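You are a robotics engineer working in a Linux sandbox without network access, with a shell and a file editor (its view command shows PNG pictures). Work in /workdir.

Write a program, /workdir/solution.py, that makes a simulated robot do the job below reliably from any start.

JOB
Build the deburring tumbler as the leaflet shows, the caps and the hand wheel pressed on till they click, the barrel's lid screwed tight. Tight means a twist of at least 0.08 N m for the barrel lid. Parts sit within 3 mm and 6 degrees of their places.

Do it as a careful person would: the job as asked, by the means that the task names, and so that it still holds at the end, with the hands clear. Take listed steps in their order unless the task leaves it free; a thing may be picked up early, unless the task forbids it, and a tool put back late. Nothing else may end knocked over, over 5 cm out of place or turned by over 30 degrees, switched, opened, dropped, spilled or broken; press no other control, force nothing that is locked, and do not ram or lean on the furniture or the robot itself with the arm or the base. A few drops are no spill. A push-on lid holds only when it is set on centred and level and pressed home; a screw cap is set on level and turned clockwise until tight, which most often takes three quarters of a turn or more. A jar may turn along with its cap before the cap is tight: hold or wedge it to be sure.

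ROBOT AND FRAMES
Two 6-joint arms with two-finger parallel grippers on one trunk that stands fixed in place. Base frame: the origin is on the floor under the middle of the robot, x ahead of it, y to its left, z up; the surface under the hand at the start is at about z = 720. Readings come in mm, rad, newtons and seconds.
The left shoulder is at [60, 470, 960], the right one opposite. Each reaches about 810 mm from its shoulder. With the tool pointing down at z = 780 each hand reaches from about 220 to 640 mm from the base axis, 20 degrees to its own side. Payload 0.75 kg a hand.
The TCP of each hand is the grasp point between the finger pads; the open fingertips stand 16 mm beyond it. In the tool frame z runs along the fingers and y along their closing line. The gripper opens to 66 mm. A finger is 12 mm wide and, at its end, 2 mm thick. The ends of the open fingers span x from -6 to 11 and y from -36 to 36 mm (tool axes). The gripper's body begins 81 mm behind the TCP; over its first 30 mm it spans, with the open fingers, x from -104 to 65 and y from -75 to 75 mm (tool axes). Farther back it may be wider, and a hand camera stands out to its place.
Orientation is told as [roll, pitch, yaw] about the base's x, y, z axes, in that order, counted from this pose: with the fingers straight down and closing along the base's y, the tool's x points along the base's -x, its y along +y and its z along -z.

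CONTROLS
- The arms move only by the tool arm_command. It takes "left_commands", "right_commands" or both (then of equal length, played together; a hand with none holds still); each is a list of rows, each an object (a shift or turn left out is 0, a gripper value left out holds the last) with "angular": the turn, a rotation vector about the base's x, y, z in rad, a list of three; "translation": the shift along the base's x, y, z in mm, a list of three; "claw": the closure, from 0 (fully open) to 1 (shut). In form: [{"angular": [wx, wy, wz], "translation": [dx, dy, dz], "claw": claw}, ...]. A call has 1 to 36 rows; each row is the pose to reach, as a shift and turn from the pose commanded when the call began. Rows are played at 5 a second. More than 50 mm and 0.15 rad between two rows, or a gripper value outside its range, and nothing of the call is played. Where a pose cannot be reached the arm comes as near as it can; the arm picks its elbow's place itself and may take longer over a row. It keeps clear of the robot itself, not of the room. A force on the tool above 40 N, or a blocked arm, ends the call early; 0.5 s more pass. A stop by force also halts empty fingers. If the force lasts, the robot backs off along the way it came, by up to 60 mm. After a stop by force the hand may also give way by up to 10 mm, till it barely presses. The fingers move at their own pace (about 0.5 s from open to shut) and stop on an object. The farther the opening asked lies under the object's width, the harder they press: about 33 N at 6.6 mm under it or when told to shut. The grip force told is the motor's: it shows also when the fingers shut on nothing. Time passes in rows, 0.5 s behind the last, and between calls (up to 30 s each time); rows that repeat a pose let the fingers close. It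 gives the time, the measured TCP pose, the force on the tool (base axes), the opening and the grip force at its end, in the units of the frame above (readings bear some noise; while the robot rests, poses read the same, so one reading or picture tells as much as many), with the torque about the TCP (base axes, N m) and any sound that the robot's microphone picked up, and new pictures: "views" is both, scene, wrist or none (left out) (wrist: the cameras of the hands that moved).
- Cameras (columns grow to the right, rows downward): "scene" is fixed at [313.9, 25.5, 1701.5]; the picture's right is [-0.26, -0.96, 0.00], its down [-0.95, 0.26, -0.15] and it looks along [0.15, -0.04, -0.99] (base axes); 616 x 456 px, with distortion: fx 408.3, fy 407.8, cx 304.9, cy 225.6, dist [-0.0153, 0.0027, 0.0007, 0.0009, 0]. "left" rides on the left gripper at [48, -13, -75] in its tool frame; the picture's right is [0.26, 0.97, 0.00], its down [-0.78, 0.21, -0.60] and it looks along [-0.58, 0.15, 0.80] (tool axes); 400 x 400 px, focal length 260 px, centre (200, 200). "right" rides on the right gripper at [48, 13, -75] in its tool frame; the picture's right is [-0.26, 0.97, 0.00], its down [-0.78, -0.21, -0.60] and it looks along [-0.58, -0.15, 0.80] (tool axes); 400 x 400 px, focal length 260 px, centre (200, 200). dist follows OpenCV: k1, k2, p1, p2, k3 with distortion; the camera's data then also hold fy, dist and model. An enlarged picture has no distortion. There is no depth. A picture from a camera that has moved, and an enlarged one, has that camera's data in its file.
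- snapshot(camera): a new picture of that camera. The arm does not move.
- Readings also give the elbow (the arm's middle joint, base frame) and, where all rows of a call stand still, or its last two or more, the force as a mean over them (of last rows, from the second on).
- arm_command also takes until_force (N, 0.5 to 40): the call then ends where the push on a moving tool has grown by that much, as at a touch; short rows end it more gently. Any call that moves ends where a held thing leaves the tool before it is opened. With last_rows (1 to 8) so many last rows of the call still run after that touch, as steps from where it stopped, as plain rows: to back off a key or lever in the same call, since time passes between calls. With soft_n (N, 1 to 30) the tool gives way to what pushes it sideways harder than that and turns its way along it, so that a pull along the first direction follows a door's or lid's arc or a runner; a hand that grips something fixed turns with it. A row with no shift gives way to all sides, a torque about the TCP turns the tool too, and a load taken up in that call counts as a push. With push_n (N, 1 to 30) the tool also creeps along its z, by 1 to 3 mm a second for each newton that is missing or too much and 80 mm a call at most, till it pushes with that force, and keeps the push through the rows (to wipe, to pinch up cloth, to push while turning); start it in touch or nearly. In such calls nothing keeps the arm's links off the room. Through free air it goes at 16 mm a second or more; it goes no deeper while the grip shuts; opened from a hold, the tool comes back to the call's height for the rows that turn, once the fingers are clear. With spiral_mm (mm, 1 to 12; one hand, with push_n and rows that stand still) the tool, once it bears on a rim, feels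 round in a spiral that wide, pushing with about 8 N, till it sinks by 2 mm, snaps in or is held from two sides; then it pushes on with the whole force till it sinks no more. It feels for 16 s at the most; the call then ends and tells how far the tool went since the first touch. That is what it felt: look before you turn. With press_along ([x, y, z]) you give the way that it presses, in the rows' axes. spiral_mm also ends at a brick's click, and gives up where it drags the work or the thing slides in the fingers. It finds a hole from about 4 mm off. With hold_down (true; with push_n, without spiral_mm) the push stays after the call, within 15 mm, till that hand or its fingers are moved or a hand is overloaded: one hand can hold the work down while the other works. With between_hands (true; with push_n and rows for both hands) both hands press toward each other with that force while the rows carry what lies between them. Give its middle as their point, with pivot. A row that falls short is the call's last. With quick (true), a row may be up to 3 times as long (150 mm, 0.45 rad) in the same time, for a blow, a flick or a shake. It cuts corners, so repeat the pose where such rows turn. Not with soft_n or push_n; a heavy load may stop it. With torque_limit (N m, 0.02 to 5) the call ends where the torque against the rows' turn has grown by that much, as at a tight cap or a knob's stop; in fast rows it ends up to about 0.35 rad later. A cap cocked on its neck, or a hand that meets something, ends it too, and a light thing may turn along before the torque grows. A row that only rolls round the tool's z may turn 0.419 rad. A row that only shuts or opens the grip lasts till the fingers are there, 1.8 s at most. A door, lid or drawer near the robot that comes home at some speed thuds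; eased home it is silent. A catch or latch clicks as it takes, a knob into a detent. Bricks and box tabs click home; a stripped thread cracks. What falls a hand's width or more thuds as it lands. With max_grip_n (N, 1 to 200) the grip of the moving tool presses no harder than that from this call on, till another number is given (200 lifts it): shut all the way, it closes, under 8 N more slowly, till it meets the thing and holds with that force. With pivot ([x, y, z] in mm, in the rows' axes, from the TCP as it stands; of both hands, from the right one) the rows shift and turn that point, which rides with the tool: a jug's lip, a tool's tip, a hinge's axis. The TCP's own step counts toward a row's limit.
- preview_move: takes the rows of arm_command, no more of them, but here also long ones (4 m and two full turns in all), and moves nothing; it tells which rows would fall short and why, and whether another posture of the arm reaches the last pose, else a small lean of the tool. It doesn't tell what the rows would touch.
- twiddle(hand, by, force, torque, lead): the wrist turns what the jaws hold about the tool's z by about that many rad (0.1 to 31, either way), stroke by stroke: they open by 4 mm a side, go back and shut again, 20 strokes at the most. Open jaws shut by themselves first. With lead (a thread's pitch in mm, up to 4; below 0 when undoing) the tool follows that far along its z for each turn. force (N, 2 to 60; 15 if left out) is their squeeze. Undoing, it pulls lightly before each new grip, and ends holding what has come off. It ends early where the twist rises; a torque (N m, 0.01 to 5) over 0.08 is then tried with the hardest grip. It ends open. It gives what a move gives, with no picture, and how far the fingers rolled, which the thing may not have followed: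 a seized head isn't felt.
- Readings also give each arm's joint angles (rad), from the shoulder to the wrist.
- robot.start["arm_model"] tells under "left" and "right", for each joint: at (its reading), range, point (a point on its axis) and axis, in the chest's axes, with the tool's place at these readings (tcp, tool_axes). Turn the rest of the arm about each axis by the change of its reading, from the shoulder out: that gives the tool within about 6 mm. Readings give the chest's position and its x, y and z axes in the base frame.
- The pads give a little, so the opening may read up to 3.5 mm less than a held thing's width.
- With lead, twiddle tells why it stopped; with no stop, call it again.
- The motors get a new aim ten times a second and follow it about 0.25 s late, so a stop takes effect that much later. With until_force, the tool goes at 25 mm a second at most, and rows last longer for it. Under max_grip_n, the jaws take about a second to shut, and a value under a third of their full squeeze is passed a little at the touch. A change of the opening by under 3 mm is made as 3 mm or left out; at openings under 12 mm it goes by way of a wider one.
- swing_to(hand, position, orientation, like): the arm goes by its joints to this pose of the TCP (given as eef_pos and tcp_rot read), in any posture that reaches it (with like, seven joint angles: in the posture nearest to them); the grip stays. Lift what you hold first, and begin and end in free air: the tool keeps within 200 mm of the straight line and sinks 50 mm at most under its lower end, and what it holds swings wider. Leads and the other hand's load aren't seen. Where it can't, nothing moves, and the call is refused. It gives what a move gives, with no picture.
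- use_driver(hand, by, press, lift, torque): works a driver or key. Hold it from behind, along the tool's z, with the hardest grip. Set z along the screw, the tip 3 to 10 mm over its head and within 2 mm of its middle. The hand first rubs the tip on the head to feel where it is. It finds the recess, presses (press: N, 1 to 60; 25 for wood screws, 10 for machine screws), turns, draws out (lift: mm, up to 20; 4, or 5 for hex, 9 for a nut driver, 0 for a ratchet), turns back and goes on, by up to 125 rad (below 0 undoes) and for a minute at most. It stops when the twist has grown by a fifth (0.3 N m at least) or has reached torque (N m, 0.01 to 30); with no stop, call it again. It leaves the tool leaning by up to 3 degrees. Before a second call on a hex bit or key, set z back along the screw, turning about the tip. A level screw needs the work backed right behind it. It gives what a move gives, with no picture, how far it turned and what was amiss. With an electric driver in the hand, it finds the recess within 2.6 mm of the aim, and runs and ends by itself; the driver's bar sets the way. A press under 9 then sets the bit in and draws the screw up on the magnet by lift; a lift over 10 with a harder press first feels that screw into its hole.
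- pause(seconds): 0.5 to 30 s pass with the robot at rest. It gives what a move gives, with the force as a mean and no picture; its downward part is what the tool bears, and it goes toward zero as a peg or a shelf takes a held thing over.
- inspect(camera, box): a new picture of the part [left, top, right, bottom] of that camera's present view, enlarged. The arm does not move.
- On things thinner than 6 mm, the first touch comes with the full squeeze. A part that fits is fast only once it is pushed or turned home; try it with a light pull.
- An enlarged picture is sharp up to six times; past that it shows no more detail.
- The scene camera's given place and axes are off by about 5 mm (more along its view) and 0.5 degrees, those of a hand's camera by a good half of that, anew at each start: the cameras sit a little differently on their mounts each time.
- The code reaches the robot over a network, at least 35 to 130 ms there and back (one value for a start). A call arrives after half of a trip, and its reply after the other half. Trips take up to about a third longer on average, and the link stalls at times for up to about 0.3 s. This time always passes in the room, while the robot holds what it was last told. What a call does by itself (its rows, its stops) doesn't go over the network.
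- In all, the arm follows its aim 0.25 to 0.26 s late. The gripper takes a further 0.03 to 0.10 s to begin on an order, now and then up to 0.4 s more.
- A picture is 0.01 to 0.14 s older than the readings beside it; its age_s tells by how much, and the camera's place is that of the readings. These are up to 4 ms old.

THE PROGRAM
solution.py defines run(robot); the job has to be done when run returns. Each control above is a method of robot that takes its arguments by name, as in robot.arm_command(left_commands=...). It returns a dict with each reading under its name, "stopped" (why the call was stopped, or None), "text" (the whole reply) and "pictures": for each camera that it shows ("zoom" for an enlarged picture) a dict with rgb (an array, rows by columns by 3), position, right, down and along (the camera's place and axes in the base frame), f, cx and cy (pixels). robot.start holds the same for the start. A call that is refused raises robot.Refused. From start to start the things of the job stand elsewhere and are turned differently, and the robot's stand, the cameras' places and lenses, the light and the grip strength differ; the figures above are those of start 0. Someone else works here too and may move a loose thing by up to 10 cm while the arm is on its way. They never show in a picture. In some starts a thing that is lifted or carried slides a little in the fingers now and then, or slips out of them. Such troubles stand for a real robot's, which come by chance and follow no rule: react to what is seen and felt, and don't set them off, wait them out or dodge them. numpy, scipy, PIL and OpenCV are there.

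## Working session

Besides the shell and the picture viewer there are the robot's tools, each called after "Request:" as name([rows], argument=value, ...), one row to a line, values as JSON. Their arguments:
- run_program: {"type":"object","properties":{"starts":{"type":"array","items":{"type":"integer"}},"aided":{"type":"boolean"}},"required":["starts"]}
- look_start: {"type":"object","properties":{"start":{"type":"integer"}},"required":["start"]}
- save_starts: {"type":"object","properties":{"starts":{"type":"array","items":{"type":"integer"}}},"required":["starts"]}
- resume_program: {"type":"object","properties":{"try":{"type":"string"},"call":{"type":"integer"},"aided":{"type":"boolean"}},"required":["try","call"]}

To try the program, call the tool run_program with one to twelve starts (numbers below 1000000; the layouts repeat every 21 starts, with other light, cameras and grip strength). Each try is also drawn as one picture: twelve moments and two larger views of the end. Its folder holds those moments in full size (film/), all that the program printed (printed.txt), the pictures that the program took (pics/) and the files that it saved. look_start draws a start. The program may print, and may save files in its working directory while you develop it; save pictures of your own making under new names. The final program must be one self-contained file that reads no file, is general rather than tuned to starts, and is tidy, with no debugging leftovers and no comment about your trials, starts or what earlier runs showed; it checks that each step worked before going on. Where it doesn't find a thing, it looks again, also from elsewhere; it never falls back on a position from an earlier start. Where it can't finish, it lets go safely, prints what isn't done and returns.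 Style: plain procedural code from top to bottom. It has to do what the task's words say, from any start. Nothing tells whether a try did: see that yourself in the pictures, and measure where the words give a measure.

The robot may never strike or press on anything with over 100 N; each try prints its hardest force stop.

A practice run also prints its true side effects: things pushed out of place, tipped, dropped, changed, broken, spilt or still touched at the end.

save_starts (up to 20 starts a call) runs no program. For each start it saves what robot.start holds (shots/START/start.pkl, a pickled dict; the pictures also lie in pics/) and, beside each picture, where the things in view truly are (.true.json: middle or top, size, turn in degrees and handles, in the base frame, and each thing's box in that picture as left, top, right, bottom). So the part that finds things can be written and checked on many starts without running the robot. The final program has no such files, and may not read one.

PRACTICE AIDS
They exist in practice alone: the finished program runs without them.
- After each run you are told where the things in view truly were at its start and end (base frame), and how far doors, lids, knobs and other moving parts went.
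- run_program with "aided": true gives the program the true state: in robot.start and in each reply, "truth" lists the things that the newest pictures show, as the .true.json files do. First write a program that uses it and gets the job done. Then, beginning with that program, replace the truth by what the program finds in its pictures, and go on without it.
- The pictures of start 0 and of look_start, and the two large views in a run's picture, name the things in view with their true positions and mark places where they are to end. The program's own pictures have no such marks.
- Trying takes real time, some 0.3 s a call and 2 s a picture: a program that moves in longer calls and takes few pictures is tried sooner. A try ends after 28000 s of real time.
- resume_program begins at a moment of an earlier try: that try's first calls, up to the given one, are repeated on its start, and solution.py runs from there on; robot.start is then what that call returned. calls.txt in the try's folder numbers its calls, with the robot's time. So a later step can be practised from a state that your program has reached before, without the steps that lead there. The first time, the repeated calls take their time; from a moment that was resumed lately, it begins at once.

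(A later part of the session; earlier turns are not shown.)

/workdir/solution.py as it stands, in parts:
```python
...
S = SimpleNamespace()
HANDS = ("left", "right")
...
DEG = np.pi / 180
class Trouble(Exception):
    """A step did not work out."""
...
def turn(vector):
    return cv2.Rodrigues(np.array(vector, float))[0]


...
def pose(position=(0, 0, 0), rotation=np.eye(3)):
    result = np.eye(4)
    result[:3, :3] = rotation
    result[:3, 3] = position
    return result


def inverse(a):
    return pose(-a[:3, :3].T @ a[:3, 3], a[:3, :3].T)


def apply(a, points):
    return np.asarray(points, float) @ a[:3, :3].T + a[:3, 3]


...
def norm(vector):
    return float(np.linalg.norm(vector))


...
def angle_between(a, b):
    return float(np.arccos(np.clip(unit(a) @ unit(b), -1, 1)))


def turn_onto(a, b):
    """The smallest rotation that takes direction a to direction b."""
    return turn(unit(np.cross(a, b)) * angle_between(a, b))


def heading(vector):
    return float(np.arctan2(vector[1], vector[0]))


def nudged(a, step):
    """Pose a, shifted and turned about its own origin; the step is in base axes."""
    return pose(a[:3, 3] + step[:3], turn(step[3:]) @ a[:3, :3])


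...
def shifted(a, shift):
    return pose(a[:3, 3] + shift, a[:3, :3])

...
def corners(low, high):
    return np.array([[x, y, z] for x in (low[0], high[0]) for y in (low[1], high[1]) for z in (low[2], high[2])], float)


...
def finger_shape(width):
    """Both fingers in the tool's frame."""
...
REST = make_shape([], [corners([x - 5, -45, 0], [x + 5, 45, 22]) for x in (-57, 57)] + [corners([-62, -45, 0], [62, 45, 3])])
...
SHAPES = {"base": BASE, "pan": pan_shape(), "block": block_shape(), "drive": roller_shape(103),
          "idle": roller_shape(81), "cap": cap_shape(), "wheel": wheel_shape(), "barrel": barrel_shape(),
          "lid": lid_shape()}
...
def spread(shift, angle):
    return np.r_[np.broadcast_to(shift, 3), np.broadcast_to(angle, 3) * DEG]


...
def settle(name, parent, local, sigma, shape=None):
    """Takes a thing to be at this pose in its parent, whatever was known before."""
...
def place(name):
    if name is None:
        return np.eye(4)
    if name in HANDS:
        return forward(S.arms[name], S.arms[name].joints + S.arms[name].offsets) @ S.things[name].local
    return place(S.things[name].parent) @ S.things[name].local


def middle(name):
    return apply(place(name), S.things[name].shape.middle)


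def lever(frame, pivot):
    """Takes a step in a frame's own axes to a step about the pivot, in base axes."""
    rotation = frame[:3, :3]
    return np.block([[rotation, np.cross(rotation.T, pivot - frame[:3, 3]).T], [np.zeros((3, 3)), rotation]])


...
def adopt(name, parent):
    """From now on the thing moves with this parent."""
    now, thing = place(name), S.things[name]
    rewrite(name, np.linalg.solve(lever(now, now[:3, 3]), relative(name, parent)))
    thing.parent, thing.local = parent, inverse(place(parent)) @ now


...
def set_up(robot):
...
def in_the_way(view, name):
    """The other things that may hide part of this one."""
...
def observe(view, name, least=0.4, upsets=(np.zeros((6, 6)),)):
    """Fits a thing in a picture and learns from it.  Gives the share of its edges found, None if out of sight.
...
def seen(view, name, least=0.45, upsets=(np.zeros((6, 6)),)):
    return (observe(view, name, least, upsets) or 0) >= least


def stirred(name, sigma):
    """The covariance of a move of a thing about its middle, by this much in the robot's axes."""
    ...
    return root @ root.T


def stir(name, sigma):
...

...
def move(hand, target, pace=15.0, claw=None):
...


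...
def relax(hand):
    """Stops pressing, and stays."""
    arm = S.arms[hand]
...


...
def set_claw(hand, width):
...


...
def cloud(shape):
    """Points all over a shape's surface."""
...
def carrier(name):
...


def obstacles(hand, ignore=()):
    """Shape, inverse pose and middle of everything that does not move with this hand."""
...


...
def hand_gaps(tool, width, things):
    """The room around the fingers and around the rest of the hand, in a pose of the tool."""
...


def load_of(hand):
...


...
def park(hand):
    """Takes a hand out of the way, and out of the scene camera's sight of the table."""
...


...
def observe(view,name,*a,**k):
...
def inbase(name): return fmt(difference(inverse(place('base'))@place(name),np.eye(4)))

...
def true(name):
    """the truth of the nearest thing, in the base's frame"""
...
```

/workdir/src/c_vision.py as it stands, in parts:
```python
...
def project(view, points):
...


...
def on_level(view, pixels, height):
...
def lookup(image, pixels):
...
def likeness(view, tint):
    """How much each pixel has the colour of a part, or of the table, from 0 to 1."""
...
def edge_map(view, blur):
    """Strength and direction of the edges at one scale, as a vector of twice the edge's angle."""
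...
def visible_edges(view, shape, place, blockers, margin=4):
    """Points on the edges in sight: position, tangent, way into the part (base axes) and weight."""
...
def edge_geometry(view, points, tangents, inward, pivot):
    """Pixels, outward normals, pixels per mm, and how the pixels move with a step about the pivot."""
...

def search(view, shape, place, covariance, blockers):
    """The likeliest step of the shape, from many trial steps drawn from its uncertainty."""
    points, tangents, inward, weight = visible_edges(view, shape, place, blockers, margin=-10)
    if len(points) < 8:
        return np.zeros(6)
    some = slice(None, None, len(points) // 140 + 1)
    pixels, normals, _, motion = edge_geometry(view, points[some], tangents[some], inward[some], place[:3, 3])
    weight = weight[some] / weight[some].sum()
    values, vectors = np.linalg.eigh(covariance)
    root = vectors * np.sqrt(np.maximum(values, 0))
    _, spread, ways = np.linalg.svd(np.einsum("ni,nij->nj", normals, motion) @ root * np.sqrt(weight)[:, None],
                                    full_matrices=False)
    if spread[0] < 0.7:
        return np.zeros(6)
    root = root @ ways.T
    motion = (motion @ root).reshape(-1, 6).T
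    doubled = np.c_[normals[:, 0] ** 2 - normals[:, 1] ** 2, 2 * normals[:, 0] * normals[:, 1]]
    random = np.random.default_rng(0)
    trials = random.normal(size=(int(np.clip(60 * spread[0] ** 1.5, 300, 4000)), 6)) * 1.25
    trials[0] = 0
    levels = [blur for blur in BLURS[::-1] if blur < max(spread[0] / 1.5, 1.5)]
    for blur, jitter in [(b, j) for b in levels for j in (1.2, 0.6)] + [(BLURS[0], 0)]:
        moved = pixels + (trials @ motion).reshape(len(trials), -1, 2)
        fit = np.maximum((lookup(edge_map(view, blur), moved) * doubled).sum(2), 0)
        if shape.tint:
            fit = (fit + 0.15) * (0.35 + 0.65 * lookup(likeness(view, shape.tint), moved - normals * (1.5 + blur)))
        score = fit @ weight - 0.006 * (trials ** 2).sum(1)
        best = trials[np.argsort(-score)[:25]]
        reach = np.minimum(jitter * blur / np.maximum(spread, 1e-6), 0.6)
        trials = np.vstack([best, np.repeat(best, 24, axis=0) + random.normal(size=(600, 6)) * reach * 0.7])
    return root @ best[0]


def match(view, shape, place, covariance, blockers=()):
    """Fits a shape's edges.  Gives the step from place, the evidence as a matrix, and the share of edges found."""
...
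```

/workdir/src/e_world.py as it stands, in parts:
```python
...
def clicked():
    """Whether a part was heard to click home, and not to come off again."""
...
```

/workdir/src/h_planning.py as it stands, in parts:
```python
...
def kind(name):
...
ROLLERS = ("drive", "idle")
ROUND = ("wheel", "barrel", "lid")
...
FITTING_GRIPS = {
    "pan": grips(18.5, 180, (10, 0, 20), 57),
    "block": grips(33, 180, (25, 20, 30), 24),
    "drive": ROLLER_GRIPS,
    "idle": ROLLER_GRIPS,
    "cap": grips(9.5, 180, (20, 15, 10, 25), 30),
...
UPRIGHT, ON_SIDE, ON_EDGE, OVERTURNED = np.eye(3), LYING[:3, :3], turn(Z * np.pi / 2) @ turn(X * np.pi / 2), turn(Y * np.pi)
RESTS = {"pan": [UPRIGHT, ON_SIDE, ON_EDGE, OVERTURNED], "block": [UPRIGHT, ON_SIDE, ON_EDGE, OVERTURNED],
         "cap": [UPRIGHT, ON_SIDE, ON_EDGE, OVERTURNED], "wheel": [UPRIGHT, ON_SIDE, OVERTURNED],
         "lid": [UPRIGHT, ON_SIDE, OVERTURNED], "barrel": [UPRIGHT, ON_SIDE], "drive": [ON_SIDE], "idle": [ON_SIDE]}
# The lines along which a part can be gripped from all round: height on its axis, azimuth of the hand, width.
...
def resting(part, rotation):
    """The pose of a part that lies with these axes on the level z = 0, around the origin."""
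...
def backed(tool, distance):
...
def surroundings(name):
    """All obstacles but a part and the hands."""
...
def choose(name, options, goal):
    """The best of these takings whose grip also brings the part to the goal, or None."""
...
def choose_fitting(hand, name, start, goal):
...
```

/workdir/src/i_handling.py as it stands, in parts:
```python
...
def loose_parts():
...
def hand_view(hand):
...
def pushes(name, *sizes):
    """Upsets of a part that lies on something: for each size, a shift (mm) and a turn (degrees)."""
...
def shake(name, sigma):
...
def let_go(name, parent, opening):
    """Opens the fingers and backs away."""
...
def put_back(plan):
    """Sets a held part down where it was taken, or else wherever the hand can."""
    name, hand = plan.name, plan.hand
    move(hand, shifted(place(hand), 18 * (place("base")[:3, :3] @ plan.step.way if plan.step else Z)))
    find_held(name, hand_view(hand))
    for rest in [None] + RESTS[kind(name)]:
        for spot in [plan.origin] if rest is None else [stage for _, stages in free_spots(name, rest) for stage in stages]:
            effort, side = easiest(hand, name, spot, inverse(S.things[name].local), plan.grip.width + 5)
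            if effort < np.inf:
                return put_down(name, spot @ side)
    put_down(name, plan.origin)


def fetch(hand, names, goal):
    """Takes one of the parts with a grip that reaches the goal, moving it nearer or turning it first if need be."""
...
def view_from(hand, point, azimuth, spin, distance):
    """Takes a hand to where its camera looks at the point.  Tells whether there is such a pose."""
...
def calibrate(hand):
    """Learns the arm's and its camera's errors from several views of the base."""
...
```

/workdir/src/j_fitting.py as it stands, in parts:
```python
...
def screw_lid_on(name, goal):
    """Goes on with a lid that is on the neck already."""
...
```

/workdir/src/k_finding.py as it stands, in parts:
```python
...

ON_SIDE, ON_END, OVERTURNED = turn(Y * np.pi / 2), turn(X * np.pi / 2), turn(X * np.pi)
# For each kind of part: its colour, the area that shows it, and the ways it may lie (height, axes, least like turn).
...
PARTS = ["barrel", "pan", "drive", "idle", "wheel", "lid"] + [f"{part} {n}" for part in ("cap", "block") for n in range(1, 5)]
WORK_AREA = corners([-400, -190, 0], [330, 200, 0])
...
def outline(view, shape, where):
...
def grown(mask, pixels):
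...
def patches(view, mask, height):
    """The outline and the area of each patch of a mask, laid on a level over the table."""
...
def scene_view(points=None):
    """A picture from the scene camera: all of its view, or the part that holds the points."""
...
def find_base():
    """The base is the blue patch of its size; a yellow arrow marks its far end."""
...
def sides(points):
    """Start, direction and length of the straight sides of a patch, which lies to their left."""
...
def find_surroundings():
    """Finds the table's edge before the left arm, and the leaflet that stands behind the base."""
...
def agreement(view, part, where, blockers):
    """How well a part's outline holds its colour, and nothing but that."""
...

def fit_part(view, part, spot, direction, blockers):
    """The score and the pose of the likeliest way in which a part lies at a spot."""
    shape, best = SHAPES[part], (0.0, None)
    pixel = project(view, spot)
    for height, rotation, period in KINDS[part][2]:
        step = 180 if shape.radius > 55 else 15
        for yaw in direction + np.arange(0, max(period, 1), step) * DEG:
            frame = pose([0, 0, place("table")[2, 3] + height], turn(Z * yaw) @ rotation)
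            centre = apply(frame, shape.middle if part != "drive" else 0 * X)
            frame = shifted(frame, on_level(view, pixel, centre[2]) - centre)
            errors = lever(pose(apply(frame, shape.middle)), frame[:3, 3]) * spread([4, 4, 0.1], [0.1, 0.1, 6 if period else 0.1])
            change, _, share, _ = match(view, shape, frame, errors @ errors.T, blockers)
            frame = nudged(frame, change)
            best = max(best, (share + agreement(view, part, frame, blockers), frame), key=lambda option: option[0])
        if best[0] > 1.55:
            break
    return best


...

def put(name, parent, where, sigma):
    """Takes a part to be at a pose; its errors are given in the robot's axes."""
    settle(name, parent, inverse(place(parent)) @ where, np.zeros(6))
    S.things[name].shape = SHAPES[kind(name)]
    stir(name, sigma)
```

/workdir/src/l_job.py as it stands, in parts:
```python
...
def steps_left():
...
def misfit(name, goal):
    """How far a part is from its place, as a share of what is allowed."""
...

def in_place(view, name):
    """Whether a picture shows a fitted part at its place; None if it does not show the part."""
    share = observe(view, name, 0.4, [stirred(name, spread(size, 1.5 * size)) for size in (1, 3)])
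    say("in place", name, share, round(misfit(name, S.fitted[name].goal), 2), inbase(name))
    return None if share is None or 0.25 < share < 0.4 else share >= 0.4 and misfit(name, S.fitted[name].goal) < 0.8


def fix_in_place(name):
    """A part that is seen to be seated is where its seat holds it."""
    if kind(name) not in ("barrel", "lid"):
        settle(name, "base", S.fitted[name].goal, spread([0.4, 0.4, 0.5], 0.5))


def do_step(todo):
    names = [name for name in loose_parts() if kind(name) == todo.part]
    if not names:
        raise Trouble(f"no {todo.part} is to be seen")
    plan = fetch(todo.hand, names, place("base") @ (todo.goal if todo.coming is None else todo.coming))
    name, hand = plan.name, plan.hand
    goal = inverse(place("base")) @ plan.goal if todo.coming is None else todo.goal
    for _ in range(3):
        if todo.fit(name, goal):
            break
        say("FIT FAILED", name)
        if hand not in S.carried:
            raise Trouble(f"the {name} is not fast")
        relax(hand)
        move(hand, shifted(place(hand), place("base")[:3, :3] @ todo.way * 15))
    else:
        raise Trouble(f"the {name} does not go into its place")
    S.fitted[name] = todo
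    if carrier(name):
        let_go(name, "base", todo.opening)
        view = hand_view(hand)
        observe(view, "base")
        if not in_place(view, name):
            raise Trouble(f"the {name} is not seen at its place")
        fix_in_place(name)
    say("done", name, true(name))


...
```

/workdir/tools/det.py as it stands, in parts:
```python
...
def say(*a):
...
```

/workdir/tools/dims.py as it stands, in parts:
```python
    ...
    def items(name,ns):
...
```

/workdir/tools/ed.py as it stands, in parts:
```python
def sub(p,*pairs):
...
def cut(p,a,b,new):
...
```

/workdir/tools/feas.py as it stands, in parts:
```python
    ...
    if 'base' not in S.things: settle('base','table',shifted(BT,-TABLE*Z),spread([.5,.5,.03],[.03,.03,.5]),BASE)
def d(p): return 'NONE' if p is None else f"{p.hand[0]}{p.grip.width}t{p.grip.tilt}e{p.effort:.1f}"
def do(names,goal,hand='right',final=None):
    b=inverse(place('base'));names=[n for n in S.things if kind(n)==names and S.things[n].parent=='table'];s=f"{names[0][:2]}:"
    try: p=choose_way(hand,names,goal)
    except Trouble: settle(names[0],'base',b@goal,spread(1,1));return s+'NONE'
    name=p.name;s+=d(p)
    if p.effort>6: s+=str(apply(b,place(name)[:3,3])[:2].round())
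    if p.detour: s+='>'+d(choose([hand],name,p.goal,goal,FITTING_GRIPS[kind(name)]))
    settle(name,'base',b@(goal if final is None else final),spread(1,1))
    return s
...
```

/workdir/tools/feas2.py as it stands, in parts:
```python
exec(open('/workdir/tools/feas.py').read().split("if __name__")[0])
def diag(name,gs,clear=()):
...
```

```bash
cd /workdir && cat > /tmp/e2.py <<'EOF'
exec(open('/workdir/tools/ed.py').read())
sub('src/c_vision.py',
('''def search(view, shape, place, covariance, blockers):''','''def edge_scores(view, blur, tint, pixels, normals):
    """How much the picture has, at each pixel, an edge with that normal and the tint within it."""
    doubled = np.c_[normals[:, 0] ** 2 - normals[:, 1] ** 2, 2 * normals[:, 0] * normals[:, 1]]
    fit = np.maximum((lookup(edge_map(view, blur), pixels) * doubled).sum(2), 0)
    return (fit + 0.15) * (0.35 + 0.65 * lookup(likeness(view, tint), pixels - normals * (1.5 + blur))) if tint else fit


def search(view, shape, place, covariance, blockers):'''),
('''    doubled = np.c_[normals[:, 0] ** 2 - normals[:, 1] ** 2, 2 * normals[:, 0] * normals[:, 1]]
    random''','''    random'''),
('''        fit = np.maximum((lookup(edge_map(view, blur), moved) * doubled).sum(2), 0)
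        if shape.tint:
            fit = (fit + 0.15) * (0.35 + 0.65 * lookup(likeness(view, shape.tint), moved - normals * (1.5 + blur)))
        score = fit @ weight - 0.006 * (trials ** 2).sum(1)
''','''        score = edge_scores(view, blur, shape.tint, moved, normals) @ weight - 0.006 * (trials ** 2).sum(1)
'''))
sub('src/h_planning.py',
('''RESTS = {"pan": [UPRIGHT, ON_SIDE, ON_EDGE, OVERTURNED], "block": [UPRIGHT, ON_SIDE, ON_EDGE, OVERTURNED],
         "cap": [UPRIGHT, ON_SIDE, ON_EDGE, OVERTURNED], "wheel": [UPRIGHT, ON_SIDE, OVERTURNED],
         "lid": [UPRIGHT, ON_SIDE, OVERTURNED], "barrel": [UPRIGHT, ON_SIDE], "drive": [ON_SIDE], "idle": [ON_SIDE]}''',
'''RESTS = {"block": [UPRIGHT, ON_SIDE, ON_EDGE, OVERTURNED], "cap": [UPRIGHT, ON_SIDE, ON_EDGE, OVERTURNED],
         "wheel": [UPRIGHT, ON_SIDE, OVERTURNED], "lid": [UPRIGHT, ON_SIDE], "barrel": [UPRIGHT, ON_SIDE],
         "pan": [UPRIGHT], "drive": [ON_SIDE], "idle": [ON_SIDE]}'''))
cut('src/k_finding.py','ON_SIDE, ON_END','PARTS =','''# For each kind of part: its colour, and the least and the most area that shows it from above.
KINDS = {"barrel": ("yellow", 1200, 9000), "pan": ("pale", 3000, 9500), "drive": ("red", 700, 2600),
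         "idle": ("grey", 1100, 3600), "wheel": ("black", 600, 2200), "lid": ("black", 400, 1600),
         "cap": ("orange", 180, 2200), "block": ("pale", 90, 2600)}
''')
cut('src/k_finding.py','def fit_part(','def put(','''def blotches(view, part, blockers):
    """Middle, direction, area and length of each patch of a part's colour that lies outside the blockers."""
    taken = grown(sum(outline(view, *blocker) for blocker in blockers), 2)
    mask = ((likeness(view, KINDS[part][0]) > 0.4) & (taken == 0)).astype(np.uint8)
    result = []
    for points, area in patches(view, cv2.morphologyEx(mask, cv2.MORPH_CLOSE, np.ones((3, 3))), 20):
        centre, (length, width), angle = cv2.minAreaRect(points)
        spot = np.r_[centre, place("table")[2, 3] + 20]
        if apply(inverse(place("edge")), spot)[1] > 0:
            result.append((spot, (angle + 90 * (width > length)) * DEG, area, max(length, width)))
    return result


def scene_view_of(spot, reach):
    return scene_view(spot + corners([-reach, -reach, 0], [reach, reach, 0]))


def fit_part(view, part, spot, direction, blockers):
    """The score and the pose of a part that stands at a spot; a roller lies on its rest."""
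    shape, options = SHAPES[part], []
    for yaw in {"drive": (0, 180), "block": range(0, 180, 15), "cap": range(0, 180, 15)}.get(part, (0,)):
        frame = pose(Z * (place("table")[2, 3] + 20 * (part in ROLLERS)), turn(Z * (direction + yaw * DEG)) @ RESTS[part][0])
        centre = apply(frame, shape.middle if part != "drive" else 0 * X)
        frame = shifted(frame, on_level(view, project(view, spot), centre[2]) - centre)
        errors = lever(pose(apply(frame, shape.middle)), frame[:3, 3]) * spread([4, 4, 0.1], [0.1, 0.1, 0.1 if part in ROUND else 6])
        change, _, share, _ = match(view, shape, frame, errors @ errors.T, blockers)
        frame = nudged(frame, change)
        options.append((share + agreement(view, part, frame, blockers), frame))
    return max(options, key=lambda option: option[0])


def find_parts(names, overview):
    """Finds loose parts in a picture of the table.  Gives the names of those that it did not find."""
    camera = overview.camera
    overview.place = place(camera + " camera")
    missing = []
    for part, (_, least, most) in KINDS.items():
        wanted, radius = [name for name in names if kind(name) == part], SHAPES[part].radius
        blockers = [(thing.shape, place(name)) for name, thing in S.things.items() if thing.shape and name not in ("rest", camera)]
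        found = []
        for spot, direction, area, length in blotches(overview, part, blockers) if wanted else ():
            if least < area < most and length < 2.3 * radius + 10:
                view = scene_view_of(spot, radius + 10) if camera == "scene" else overview
                near = [(shape, where) for shape, where in blockers
                        if norm(apply(where, shape.middle) - spot) < shape.radius + 3 * radius + 30]
                found.append((*fit_part(view, part, spot, direction, near), view))
                say(part, apply(inverse(place("base")), spot), round(area), found[-1][0])
        found = sorted((option for option in found if option[0] > 1.0), key=lambda option: -option[0])
        for name, (_, frame, view) in zip(wanted, found):
            put(name, "table", frame, spread([4, 4, 0.3 if part in ROLLERS else 0.03], [0.03, 0.03, 4 * (part not in ROUND)]))
            observe(view, name)
        missing += wanted[len(found):]
    return missing


''')
open('/workdir/src/k_finding.py','a').write('''

def forget(name):
    """Takes a part's place to be unknown.  Gives where it was last."""
    if name not in S.things:
        return place("base")[:3, 3]
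    last = apply(place(name), SHAPES[kind(name)].middle)
    adopt(name, "table")
    S.things[name].shape = None
    return last


# ---------------------------------------------------------------- finding a part that has fallen

def relief(name, spots):
    """The height of whatever else lies under each of the spots."""
    heights = np.full(spots.shape[:-1], place("table")[2, 3])
    for shape, back, _ in surroundings(name):
        for planes in shape.solids:
            normals = planes[:, :3] @ back[:3, :3]
            rise = np.where(abs(normals[:, 2]) < 1e-6, 1e-6, normals[:, 2])
            levels = -(spots @ normals[:, :2].T + planes[:, :3] @ back[:3, 3] + planes[:, 3]) / rise
            top, bottom = levels[..., rise > 0].min(-1), levels[..., rise < 0].max(-1)
            heights = np.where(top > bottom, np.maximum(heights, top), heights)
    return heights


def ways_to_lie(name, spot, rest, count):
    """Axes with which a part may lie flat or lean on something near a spot, each with the places of its middle."""
    shape, random = SHAPES[kind(name)], np.random.default_rng(0)
    half, flat = int(shape.radius) + 30, count // 8
    heights = relief(name, spot[:2] + np.mgrid[-half:half + 1, -half:half + 1].transpose(1, 2, 0))
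    shifts = np.mgrid[-28:29:4, -28:29:4].reshape(2, -1).T
    points = np.vstack([cloud(shape)[::len(cloud(shape)) // 150 + 1], *shape.bodies]) - shape.middle
    for index in range(count):
        tilt = np.r_[random.normal(size=2), 0] * min(0.3, 12 / shape.radius) * (index >= flat)
        rotation = turn(tilt) @ turn(Z * 2 * np.pi * (index + random.random() * (index >= flat)) / flat) @ rest
        turned = points @ rotation.T
        cells = shifts[:, None] + np.round(turned[:, :2]).astype(int) + half
        levels = (heights[cells[..., 0], cells[..., 1]] - turned[:, 2]).max(1)
        keep = (levels + turned[:, 2].min() > place("table")[2, 3] + 0.5) | (index < flat)
        if keep.any():
            yield rotation, np.c_[spot[:2] + shifts, levels][keep]


def resemblance(view, part, rotation, places):
    """How well a picture shows a part with these axes, for each place of its middle."""
    shape, centre = SHAPES[part], places.mean(0)
    rows = visible_edges(view, shape, pose(centre - rotation @ shape.middle, rotation), [], margin=-1000)
    points, tangents, inward, weight = (row[::len(row) // 60 + 1] for row in rows)
    normals = edge_geometry(view, points, tangents, inward, centre)[1]
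    blur = round(2 * view.focal / norm(centre - view.place[:3, 3]))
    return edge_scores(view, blur, KINDS[part][0], project(view, points + (places - centre)[:, None]), normals) @ weight / weight.sum()


def fit_fallen(views, part, frame):
    """The score and the pose of a part, fitted in several pictures from a guess."""
    shape, scores = SHAPES[part], []
    errors = lever(pose(apply(frame, shape.middle)), frame[:3, 3]) * spread(3, 2 + 100 / shape.radius)
    covariance = errors @ errors.T
    for view in views * 2:
        covariance = covariance + errors @ errors.T / 25
        change, evidence, share, _ = match(view, shape, frame, covariance, view.blockers)
        frame, covariance = nudged(frame, change), np.linalg.inv(np.linalg.inv(covariance) + evidence)
        scores.append(share + agreement(view, part, frame, view.fingers))
    return np.mean(scores[len(views):]), frame


def views_of(name):
    """Pictures of the spot where a part is thought to be, from the scene camera and from two sides."""
    spot, radius = middle(name), S.things[name].shape.radius
    views = [scene_view_of(spot, radius + 70)]
    views[0].blockers, views[0].fingers = in_the_way(views[0], name), []
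    for hand in sorted(HANDS, key=lambda hand: norm(spot - S.arms[hand].shoulder)):
        for azimuth in (0.6, -0.6):
            if len(views) < 3 and view_from(hand, spot, azimuth, 0, 170 + radius / 2):
                view = hand_view(hand)
                observe(view, "base")
                view.place, view.blockers = place(hand + " camera"), in_the_way(view, name)
                view.fingers = [(finger_shape(S.arms[hand].width), place(hand))]
                views.append(view)
        park(hand)
    return views


def lay_to_rest(name, frame):
    """Takes a part to lie in a pose, or flat on the table if it nearly does so."""
    part, rotation, sigma = kind(name), frame[:3, :3], spread(1.5, 3)
    centre = apply(frame, SHAPES[part].middle)
    if part in ROUND + ROLLERS:
        rotation = rotation @ turn(Z * np.arctan2(rotation[2, 1], rotation[2, 0]))
    frame = pose(centre - rotation @ SHAPES[part].middle, rotation)
    for up in [side * axis for axis in np.eye(3) for side in (1, -1) if angle_between(rotation @ axis * side, Z) < 9 * DEG]:
        flat = shifted(resting(part, turn_onto(rotation @ up, Z) @ rotation), [*centre[:2], place("table")[2, 3]])
        if centre[2] - apply(flat, SHAPES[part].middle)[2] < 3:
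            frame, sigma = flat, spread([1.5, 1.5, 0.03], [0.03, 0.03, 3])
    put(name, "table", frame, sigma)


def track_down(name, last):
    """Finds a part however it lies, beginning near where it was last.  Tells whether it found it."""
    part, shape, best = kind(name), SHAPES[kind(name)], (0.0, None)
    family = {"pale", "grey", "black"} if KINDS[part][0] in ("pale", "grey", "black") else {KINDS[part][0]}
    known = [(thing.shape, place(other)) for other, thing in S.things.items() if thing.shape and other != "base"
             and (KINDS[kind(other)][0] in family if other in PARTS else other != "rest" or part not in ROLLERS)]
    spots = [spot for spot, _, area, _ in blotches(scene_view(apply(place("base"), WORK_AREA)), part, known)
             if KINDS[part][1] / 2 < area < KINDS[part][2] * 1.5]
    for spot in sorted(spots, key=lambda spot: norm(spot - last))[:3] + [np.r_[last[:2], place("table")[2, 3] + 20]]:
        put(name, "table", pose(spot - shape.middle), np.zeros(6))
        try:
            views = views_of(name)
        finally:
            forget(name)
        for rest in RESTS[part]:
            guesses = []
            for rotation, places in ways_to_lie(name, spot, rest, 1600 // len(RESTS[part])):
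                scores = sum(resemblance(view, part, rotation, places) for view in views)
                guesses.append((scores.max(), pose(places[scores.argmax()] - rotation @ shape.middle, rotation)))
            guesses.sort(key=lambda guess: -guess[0])
            fits = [fit_fallen(views, part, frame) for _, frame in guesses[:20 // len(RESTS[part])]]
            say("track", name, len(views), round(guesses[0][0], 2), [round(fit[0], 2) for fit in fits])
            best = max([best] + fits, key=lambda fit: fit[0])
        if best[0] > 1.25:
            break
    if best[0] > 0.9:
        lay_to_rest(name, best[1])
        say("tracked", name, round(best[0], 2), inbase(name), true(name))
    return best[0] > 0.9
''')
cut('src/l_job.py','def in_place(',None,'''def in_place(view, name):
    """Whether a picture shows a fitted part at its place; None if it cannot tell."""
    share = observe(view, name, 0.4, [stirred(name, spread(size, 1.5 * size)) for size in (1, 3)])
    say("in place", name, share, round(misfit(name, S.fitted[name].goal), 2), inbase(name))
    return None if share is None or 0.25 < share < 0.4 else share >= 0.4 and misfit(name, S.fitted[name].goal) < 1.45


def fix_in_place(name):
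    """A part that is seated is where its seat holds it."""
    if kind(name) not in ("barrel", "lid"):
        settle(name, "base", S.fitted[name].goal, spread([0.4, 0.4, 0.5], 0.5))


def fit_held(todo, name, goal):
    """Fits a held part, in up to three tries."""
    for _ in range(3):
        if todo.fit(name, goal):
            return
        say("FIT FAILED", name)
        if todo.hand not in S.carried:
            raise Trouble(f"the {name} is not fast")
        relax(todo.hand)
        if clicked():
            return
        move(todo.hand, shifted(place(todo.hand), place("base")[:3, :3] @ todo.way * 15))
        shake(name, spread([0.7, 0.1, 0.7], [0.2, 5, 0.2]))
    raise Trouble(f"the {name} does not go into its place")


def do_step(todo):
    names = [name for name in loose_parts() if kind(name) == todo.part]
    if not names:
        raise Trouble(f"no {todo.part} is to be seen")
    if todo.part == "lid" and misfit("lid", todo.goal) < 3:
        if not screw_lid_on("lid", todo.goal):
            raise Trouble("the lid is not tight")
        S.fitted["lid"] = todo
        return
    fallen = [name for name in names if S.mishaps[name] > 1]
    plan = fetch(todo.hand, fallen or names, place("base") @ (todo.goal if todo.coming is None else todo.coming))
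    name, plan.step, S.sounds = plan.name, todo, ""
    fit_held(todo, name, inverse(place("base")) @ plan.goal if todo.coming is None else todo.goal)
    S.fitted[name] = todo
    if carrier(name):
        let_go(name, "base", todo.opening)
        view = hand_view(todo.hand)
        observe(view, "base")
        if not in_place(view, name) and not clicked():
            raise Trouble(f"the {name} is not seen at its place")
        fix_in_place(name)
    say("done", name, true(name))


def free_hand(hand):
    """Puts back what a hand carries, lets go of anything else, and parks the hand."""
    arm, plan = S.arms[hand], S.carried.get(hand)
    relax(hand)
    if plan and plan.step and clicked():
        S.fitted[plan.name] = plan.step
    elif plan:
        try:
            put_back(plan)
        except (Trouble, S.robot.Refused) as trouble:
            print(f"The {plan.name} was not put back:", trouble)
            say("TROUBLE in put_back", trouble)
            S.mishaps[plan.name] = 2
    S.carried.pop(hand, None)
    if arm.width < 60:
        set_claw(hand, arm.width + 10)
    for name in load_of(hand):
        adopt(name, "base")
    if min(hand_gaps(place(hand), arm.width, obstacles(hand))) < 10:
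        move(hand, backed(place(hand), 35))
    park(hand)


def base_view():
    return scene_view(apply(place("base"), corners([-110, -60, 0], [110, 60, 60])))


def check_base():
    if "base" in S.things:
        stir("base", spread([0.7, 0.7, 0], [0, 0, 0.4]))
    if not ("base" in S.things and seen(base_view(), "base", 0.35)) and not find_base():
        raise Trouble("the base is not to be seen")
    if "leaflet" not in S.things and not find_surroundings():
        raise Trouble("the leaflet is not to be seen")


def held_down(todo):
    """Whether a part that was fitted later keeps this one in its place."""
    above = {"pan": ROLLERS, "block": ROLLERS, "drive": ("cap",), "idle": ("cap",)}.get(todo.part, ())
    return any(other.part in above and other.goal[1, 3] * todo.goal[1, 3] >= 0 for other in S.fitted.values())


def still_fitted(name, view):
    """Whether a fitted part is at its place; if the scene camera denies that, the right hand's camera decides."""
    fix_in_place(name)
    if held_down(S.fitted[name]) or in_place(view, name) is not False:
        return True
    for azimuth in (0.5, -0.5):
        fix_in_place(name)
        if view_from("right", middle(name), azimuth, 0, 190):
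            closer = hand_view("right")
            observe(closer, "base")
            if in_place(closer, name):
                return True
    return False


def still_there(name):
    """Whether the scene camera shows a loose part where it was thought to be."""
    if name not in S.things or not S.things[name].shape or S.mishaps[name] > 1:
        return False
    view = scene_view(apply(place(name), np.vstack(S.things[name].shape.bodies)))
    if S.things[name].parent != "table":
        return seen(view, name, 0.4, [stirred(name, spread(size, 1.5 * size)) for size in (0.5, 3)])
    return seen(view, name, 0.5, pushes(name, (1.5, 2))) and agreement(view, kind(name), place(name), in_the_way(view, name)) > 0.3


def survey():
    """Finds the base and the loose parts afresh, and checks what has been fitted."""
    check_base()
    view = base_view()
    for name in list(S.fitted)[::-1]:
        if still_fitted(name, view):
            fix_in_place(name)
        else:
            del S.fitted[name]
    park("right")
    last = {name: forget(name) for name in PARTS if name not in S.fitted and not still_there(name)}
    lost = [name for name in last if S.mishaps[name] < 2]
    lost = lost and find_parts(lost, scene_view(apply(place("base"), WORK_AREA)))
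    if "rest" not in S.things and not set(ROLLERS) & set(lost):
        centre = (place("drive")[:3, 3] + place("idle")[:3, 3]) / 2
        settle("rest", "table", pose(centre * [1, 1, 0], turn(Z * heading(place("drive")[:3, 2]))), np.zeros(6), REST)
    for hand in HANDS:
        if hand not in S.calibrated:
            calibrate(hand)
            park(hand)
            find_surroundings()
    lost = [name for name in last if (name in lost or S.mishaps[name] > 1) and not track_down(name, last[name])]
    for hand, x, y in (("left", -190, -60), ("right", 170, -60), ("right", 170, 90), ("right", -60, 60), ("left", 0, -120)):
        if lost and view_from(hand, apply(place("base"), [x, y, 0]), 0, 0, 260):
            lost = find_parts(lost, hand_view(hand))
            park(hand)
    for name in loose_parts():
        for todo in steps_left()[:1]:
            if kind(name) == todo.part and todo.part not in ("cap", "wheel", "lid") and misfit(name, todo.goal) < 0.8:
                adopt(name, "base")
                S.fitted[name] = todo
    say("survey", lost, [(name, inbase(name)) for name in loose_parts()])


def run(robot):
    set_up(robot)
    setbacks = []
    while len(setbacks) < 30 and setbacks.count(len(steps_left())) < 6:
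        try:
            for hand in HANDS:
                free_hand(hand)
            survey()
            if not steps_left():
                break
            for todo in steps_left():
                do_step(todo)
        except (Trouble, robot.Refused) as trouble:
            print("Trouble:", trouble)
            say("TROUBLE", trouble)
        setbacks.append(len(steps_left()))
    else:
        for hand in HANDS:
            try:
                free_hand(hand)
            except (Trouble, robot.Refused) as trouble:
                print("Trouble:", trouble)
    print("Not done:", ", ".join(todo.part for todo in steps_left()) or "nothing")
''')
sub('src/i_handling.py',('''    name, hand = plan.name, plan.hand
    move(hand, shifted(place(hand), 18''','''    name, hand = plan.name, plan.hand
    if S.arms[hand].width < 5:
        raise Trouble("it has slipped out of the fingers")
    move(hand, shifted(place(hand), 18'''))
sub('tools/feas.py',("t{p.grip.tilt}e","e"),("choose([hand],name,p.goal,goal,FITTING_GRIPS[kind(name)])","choose_fitting(hand,name,p.goal,goal)"))
EOF
python3 /tmp/e2.py && export OMP_NUM_THREADS=1 OPENBLAS_NUM_THREADS=1 && python3 tools/build.py exp/full.py && (python3 -m pyflakes solution.py 2>&1 | head; timeout 500 python3 tools/det.py 0 1 2 3 > /tmp/det.txt 2>&1 & timeout 500 python3 tools/feas.py 0 1 2 3 4 5; wait; cut -c1-250 /tmp/det.txt)
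```

```text
python3.13: No module named pyflakes
0 pa:r57e2.8 bl:l16e3.8>r24e1.2 bl:r24e2.0 bl:l16e6.6[-283.  -11.]>r24e1.1 bl:l16e3.6>r24e1.8 dr:r18e1.9 id:r18e2.9 ca:r30e2.0 ca:r30e3.2 ca:r30e2.3 ca:r30e2.2 wh:r40e1.5 ba:l56e5.0>r56e1.2 li:r33e5.1>l33e3.7 12s
1 pa:r57e3.3 bl:l16e4.0>r24e1.2 bl:l16e4.4>r24e1.9 bl:l16e2.7>r24e1.1 bl:l16e3.4>r24e1.8 dr:r18e2.4 id:r18e3.3 ca:r30e2.4 ca:r30e3.2 ca:r30e1.7 ca:r30e3.9 wh:r40e2.0 ba:l56e2.8>r56e1.2 li:r33e5.1>l33e3.7 25s
2 pa:r57e5.0 bl:l16e3.9>r24e1.1 bl:l16e4.3>r24e1.9 bl:l16e2.8>r24e1.1 bl:l16e3.4>r24e1.8 dr:r18e4.0 id:r18e4.2 ca:r22e5.1>r30e2.1 ca:r30e2.8 ca:r30e1.8 ca:r30e2.9 wh:r40e1.6 ba:r56e3.1>r56e1.2 li:r33e5.0>l33e3.7 14s
3 pa:r57e3.2 bl:r24e2.0 bl:l16e3.5>r24e1.9 bl:l16e2.8>r24e1.1 bl:l16e3.3>r24e1.9 dr:r18e1.5 id:r18e2.6 ca:r30e2.8 ca:r30e3.0 ca:r30e1.8 ca:r30e2.2 wh:r40e1.9 ba:r56e3.6 li:r33e5.0>l33e3.7 8s
4 pa:r57e2.6 bl:l16e3.7>r24e1.2 bl:l16e4.5>r24e1.9 bl:l16e3.0>r24e1.1 bl:l16e3.3>r24e1.8 dr:r18e2.9 id:r18e4.5 ca:r30e2.1 ca:r30e3.1 ca:r30e1.9 ca:r30e2.2 wh:r40e2.1 ba:l56e2.9>r56e1.2 li:r33e5.0>l33e3.7 11s
5 pa:r57e3.6 bl:l16e3.6>r24e1.2 bl:l16e4.3>r24e1.9 bl:l16e2.8>r24e1.1 bl:l16e3.2>r24e1.8 dr:r18e1.9 id:r18e2.5 ca:r30e2.6 ca:r30e2.9 ca:r30e2.4 ca:r30e2.4 wh:r40e2.0 ba:l56e4.0>r56e1.2 li:r33e5.0>l33e3.7 11s
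0 (True, True) [] [-6.21 -0.1  -0.37  0.    0.   -0.41] edge -201.9 -0.0 leaf [  3. 213.] 0.3 [ -1. 213.] ['drive [-0.2  0.3 -0. ] 0', 'idle [-1.   0.3  0. ] 0'] 12s 29
1 (True, True) [] [ 5.86 -5.23  0.25 -0.   -0.    0.04] edge -200.8 -0.0 leaf [ 25. 191.] -1.7 [ 31. 186.] ['drive [-0.2  0.7 -0. ] -0', 'idle [-0.5  0.7 -0. ] -0'] 14s 34
2 (True, True) [] [0.25 0.24 0.25 0.   0.   0.16] edge -201.1 -0.6 leaf [  3. 214.] 0.2 [ -1. 213.] ['drive [-0.2  0.4  0. ] -0', 'idle [-0.2 -0.2  0. ] -0'] 9s 30
3 (True, True) [] [  4.62 -11.44   0.04   0.     0.     0.14] edge -199.9 -0.2 leaf [ -6. 217.] 0.1 [] ['drive [-0.3 -0.3  0. ] -0', 'idle [-0.3  0.7  0. ] -0'] 7s 24
```

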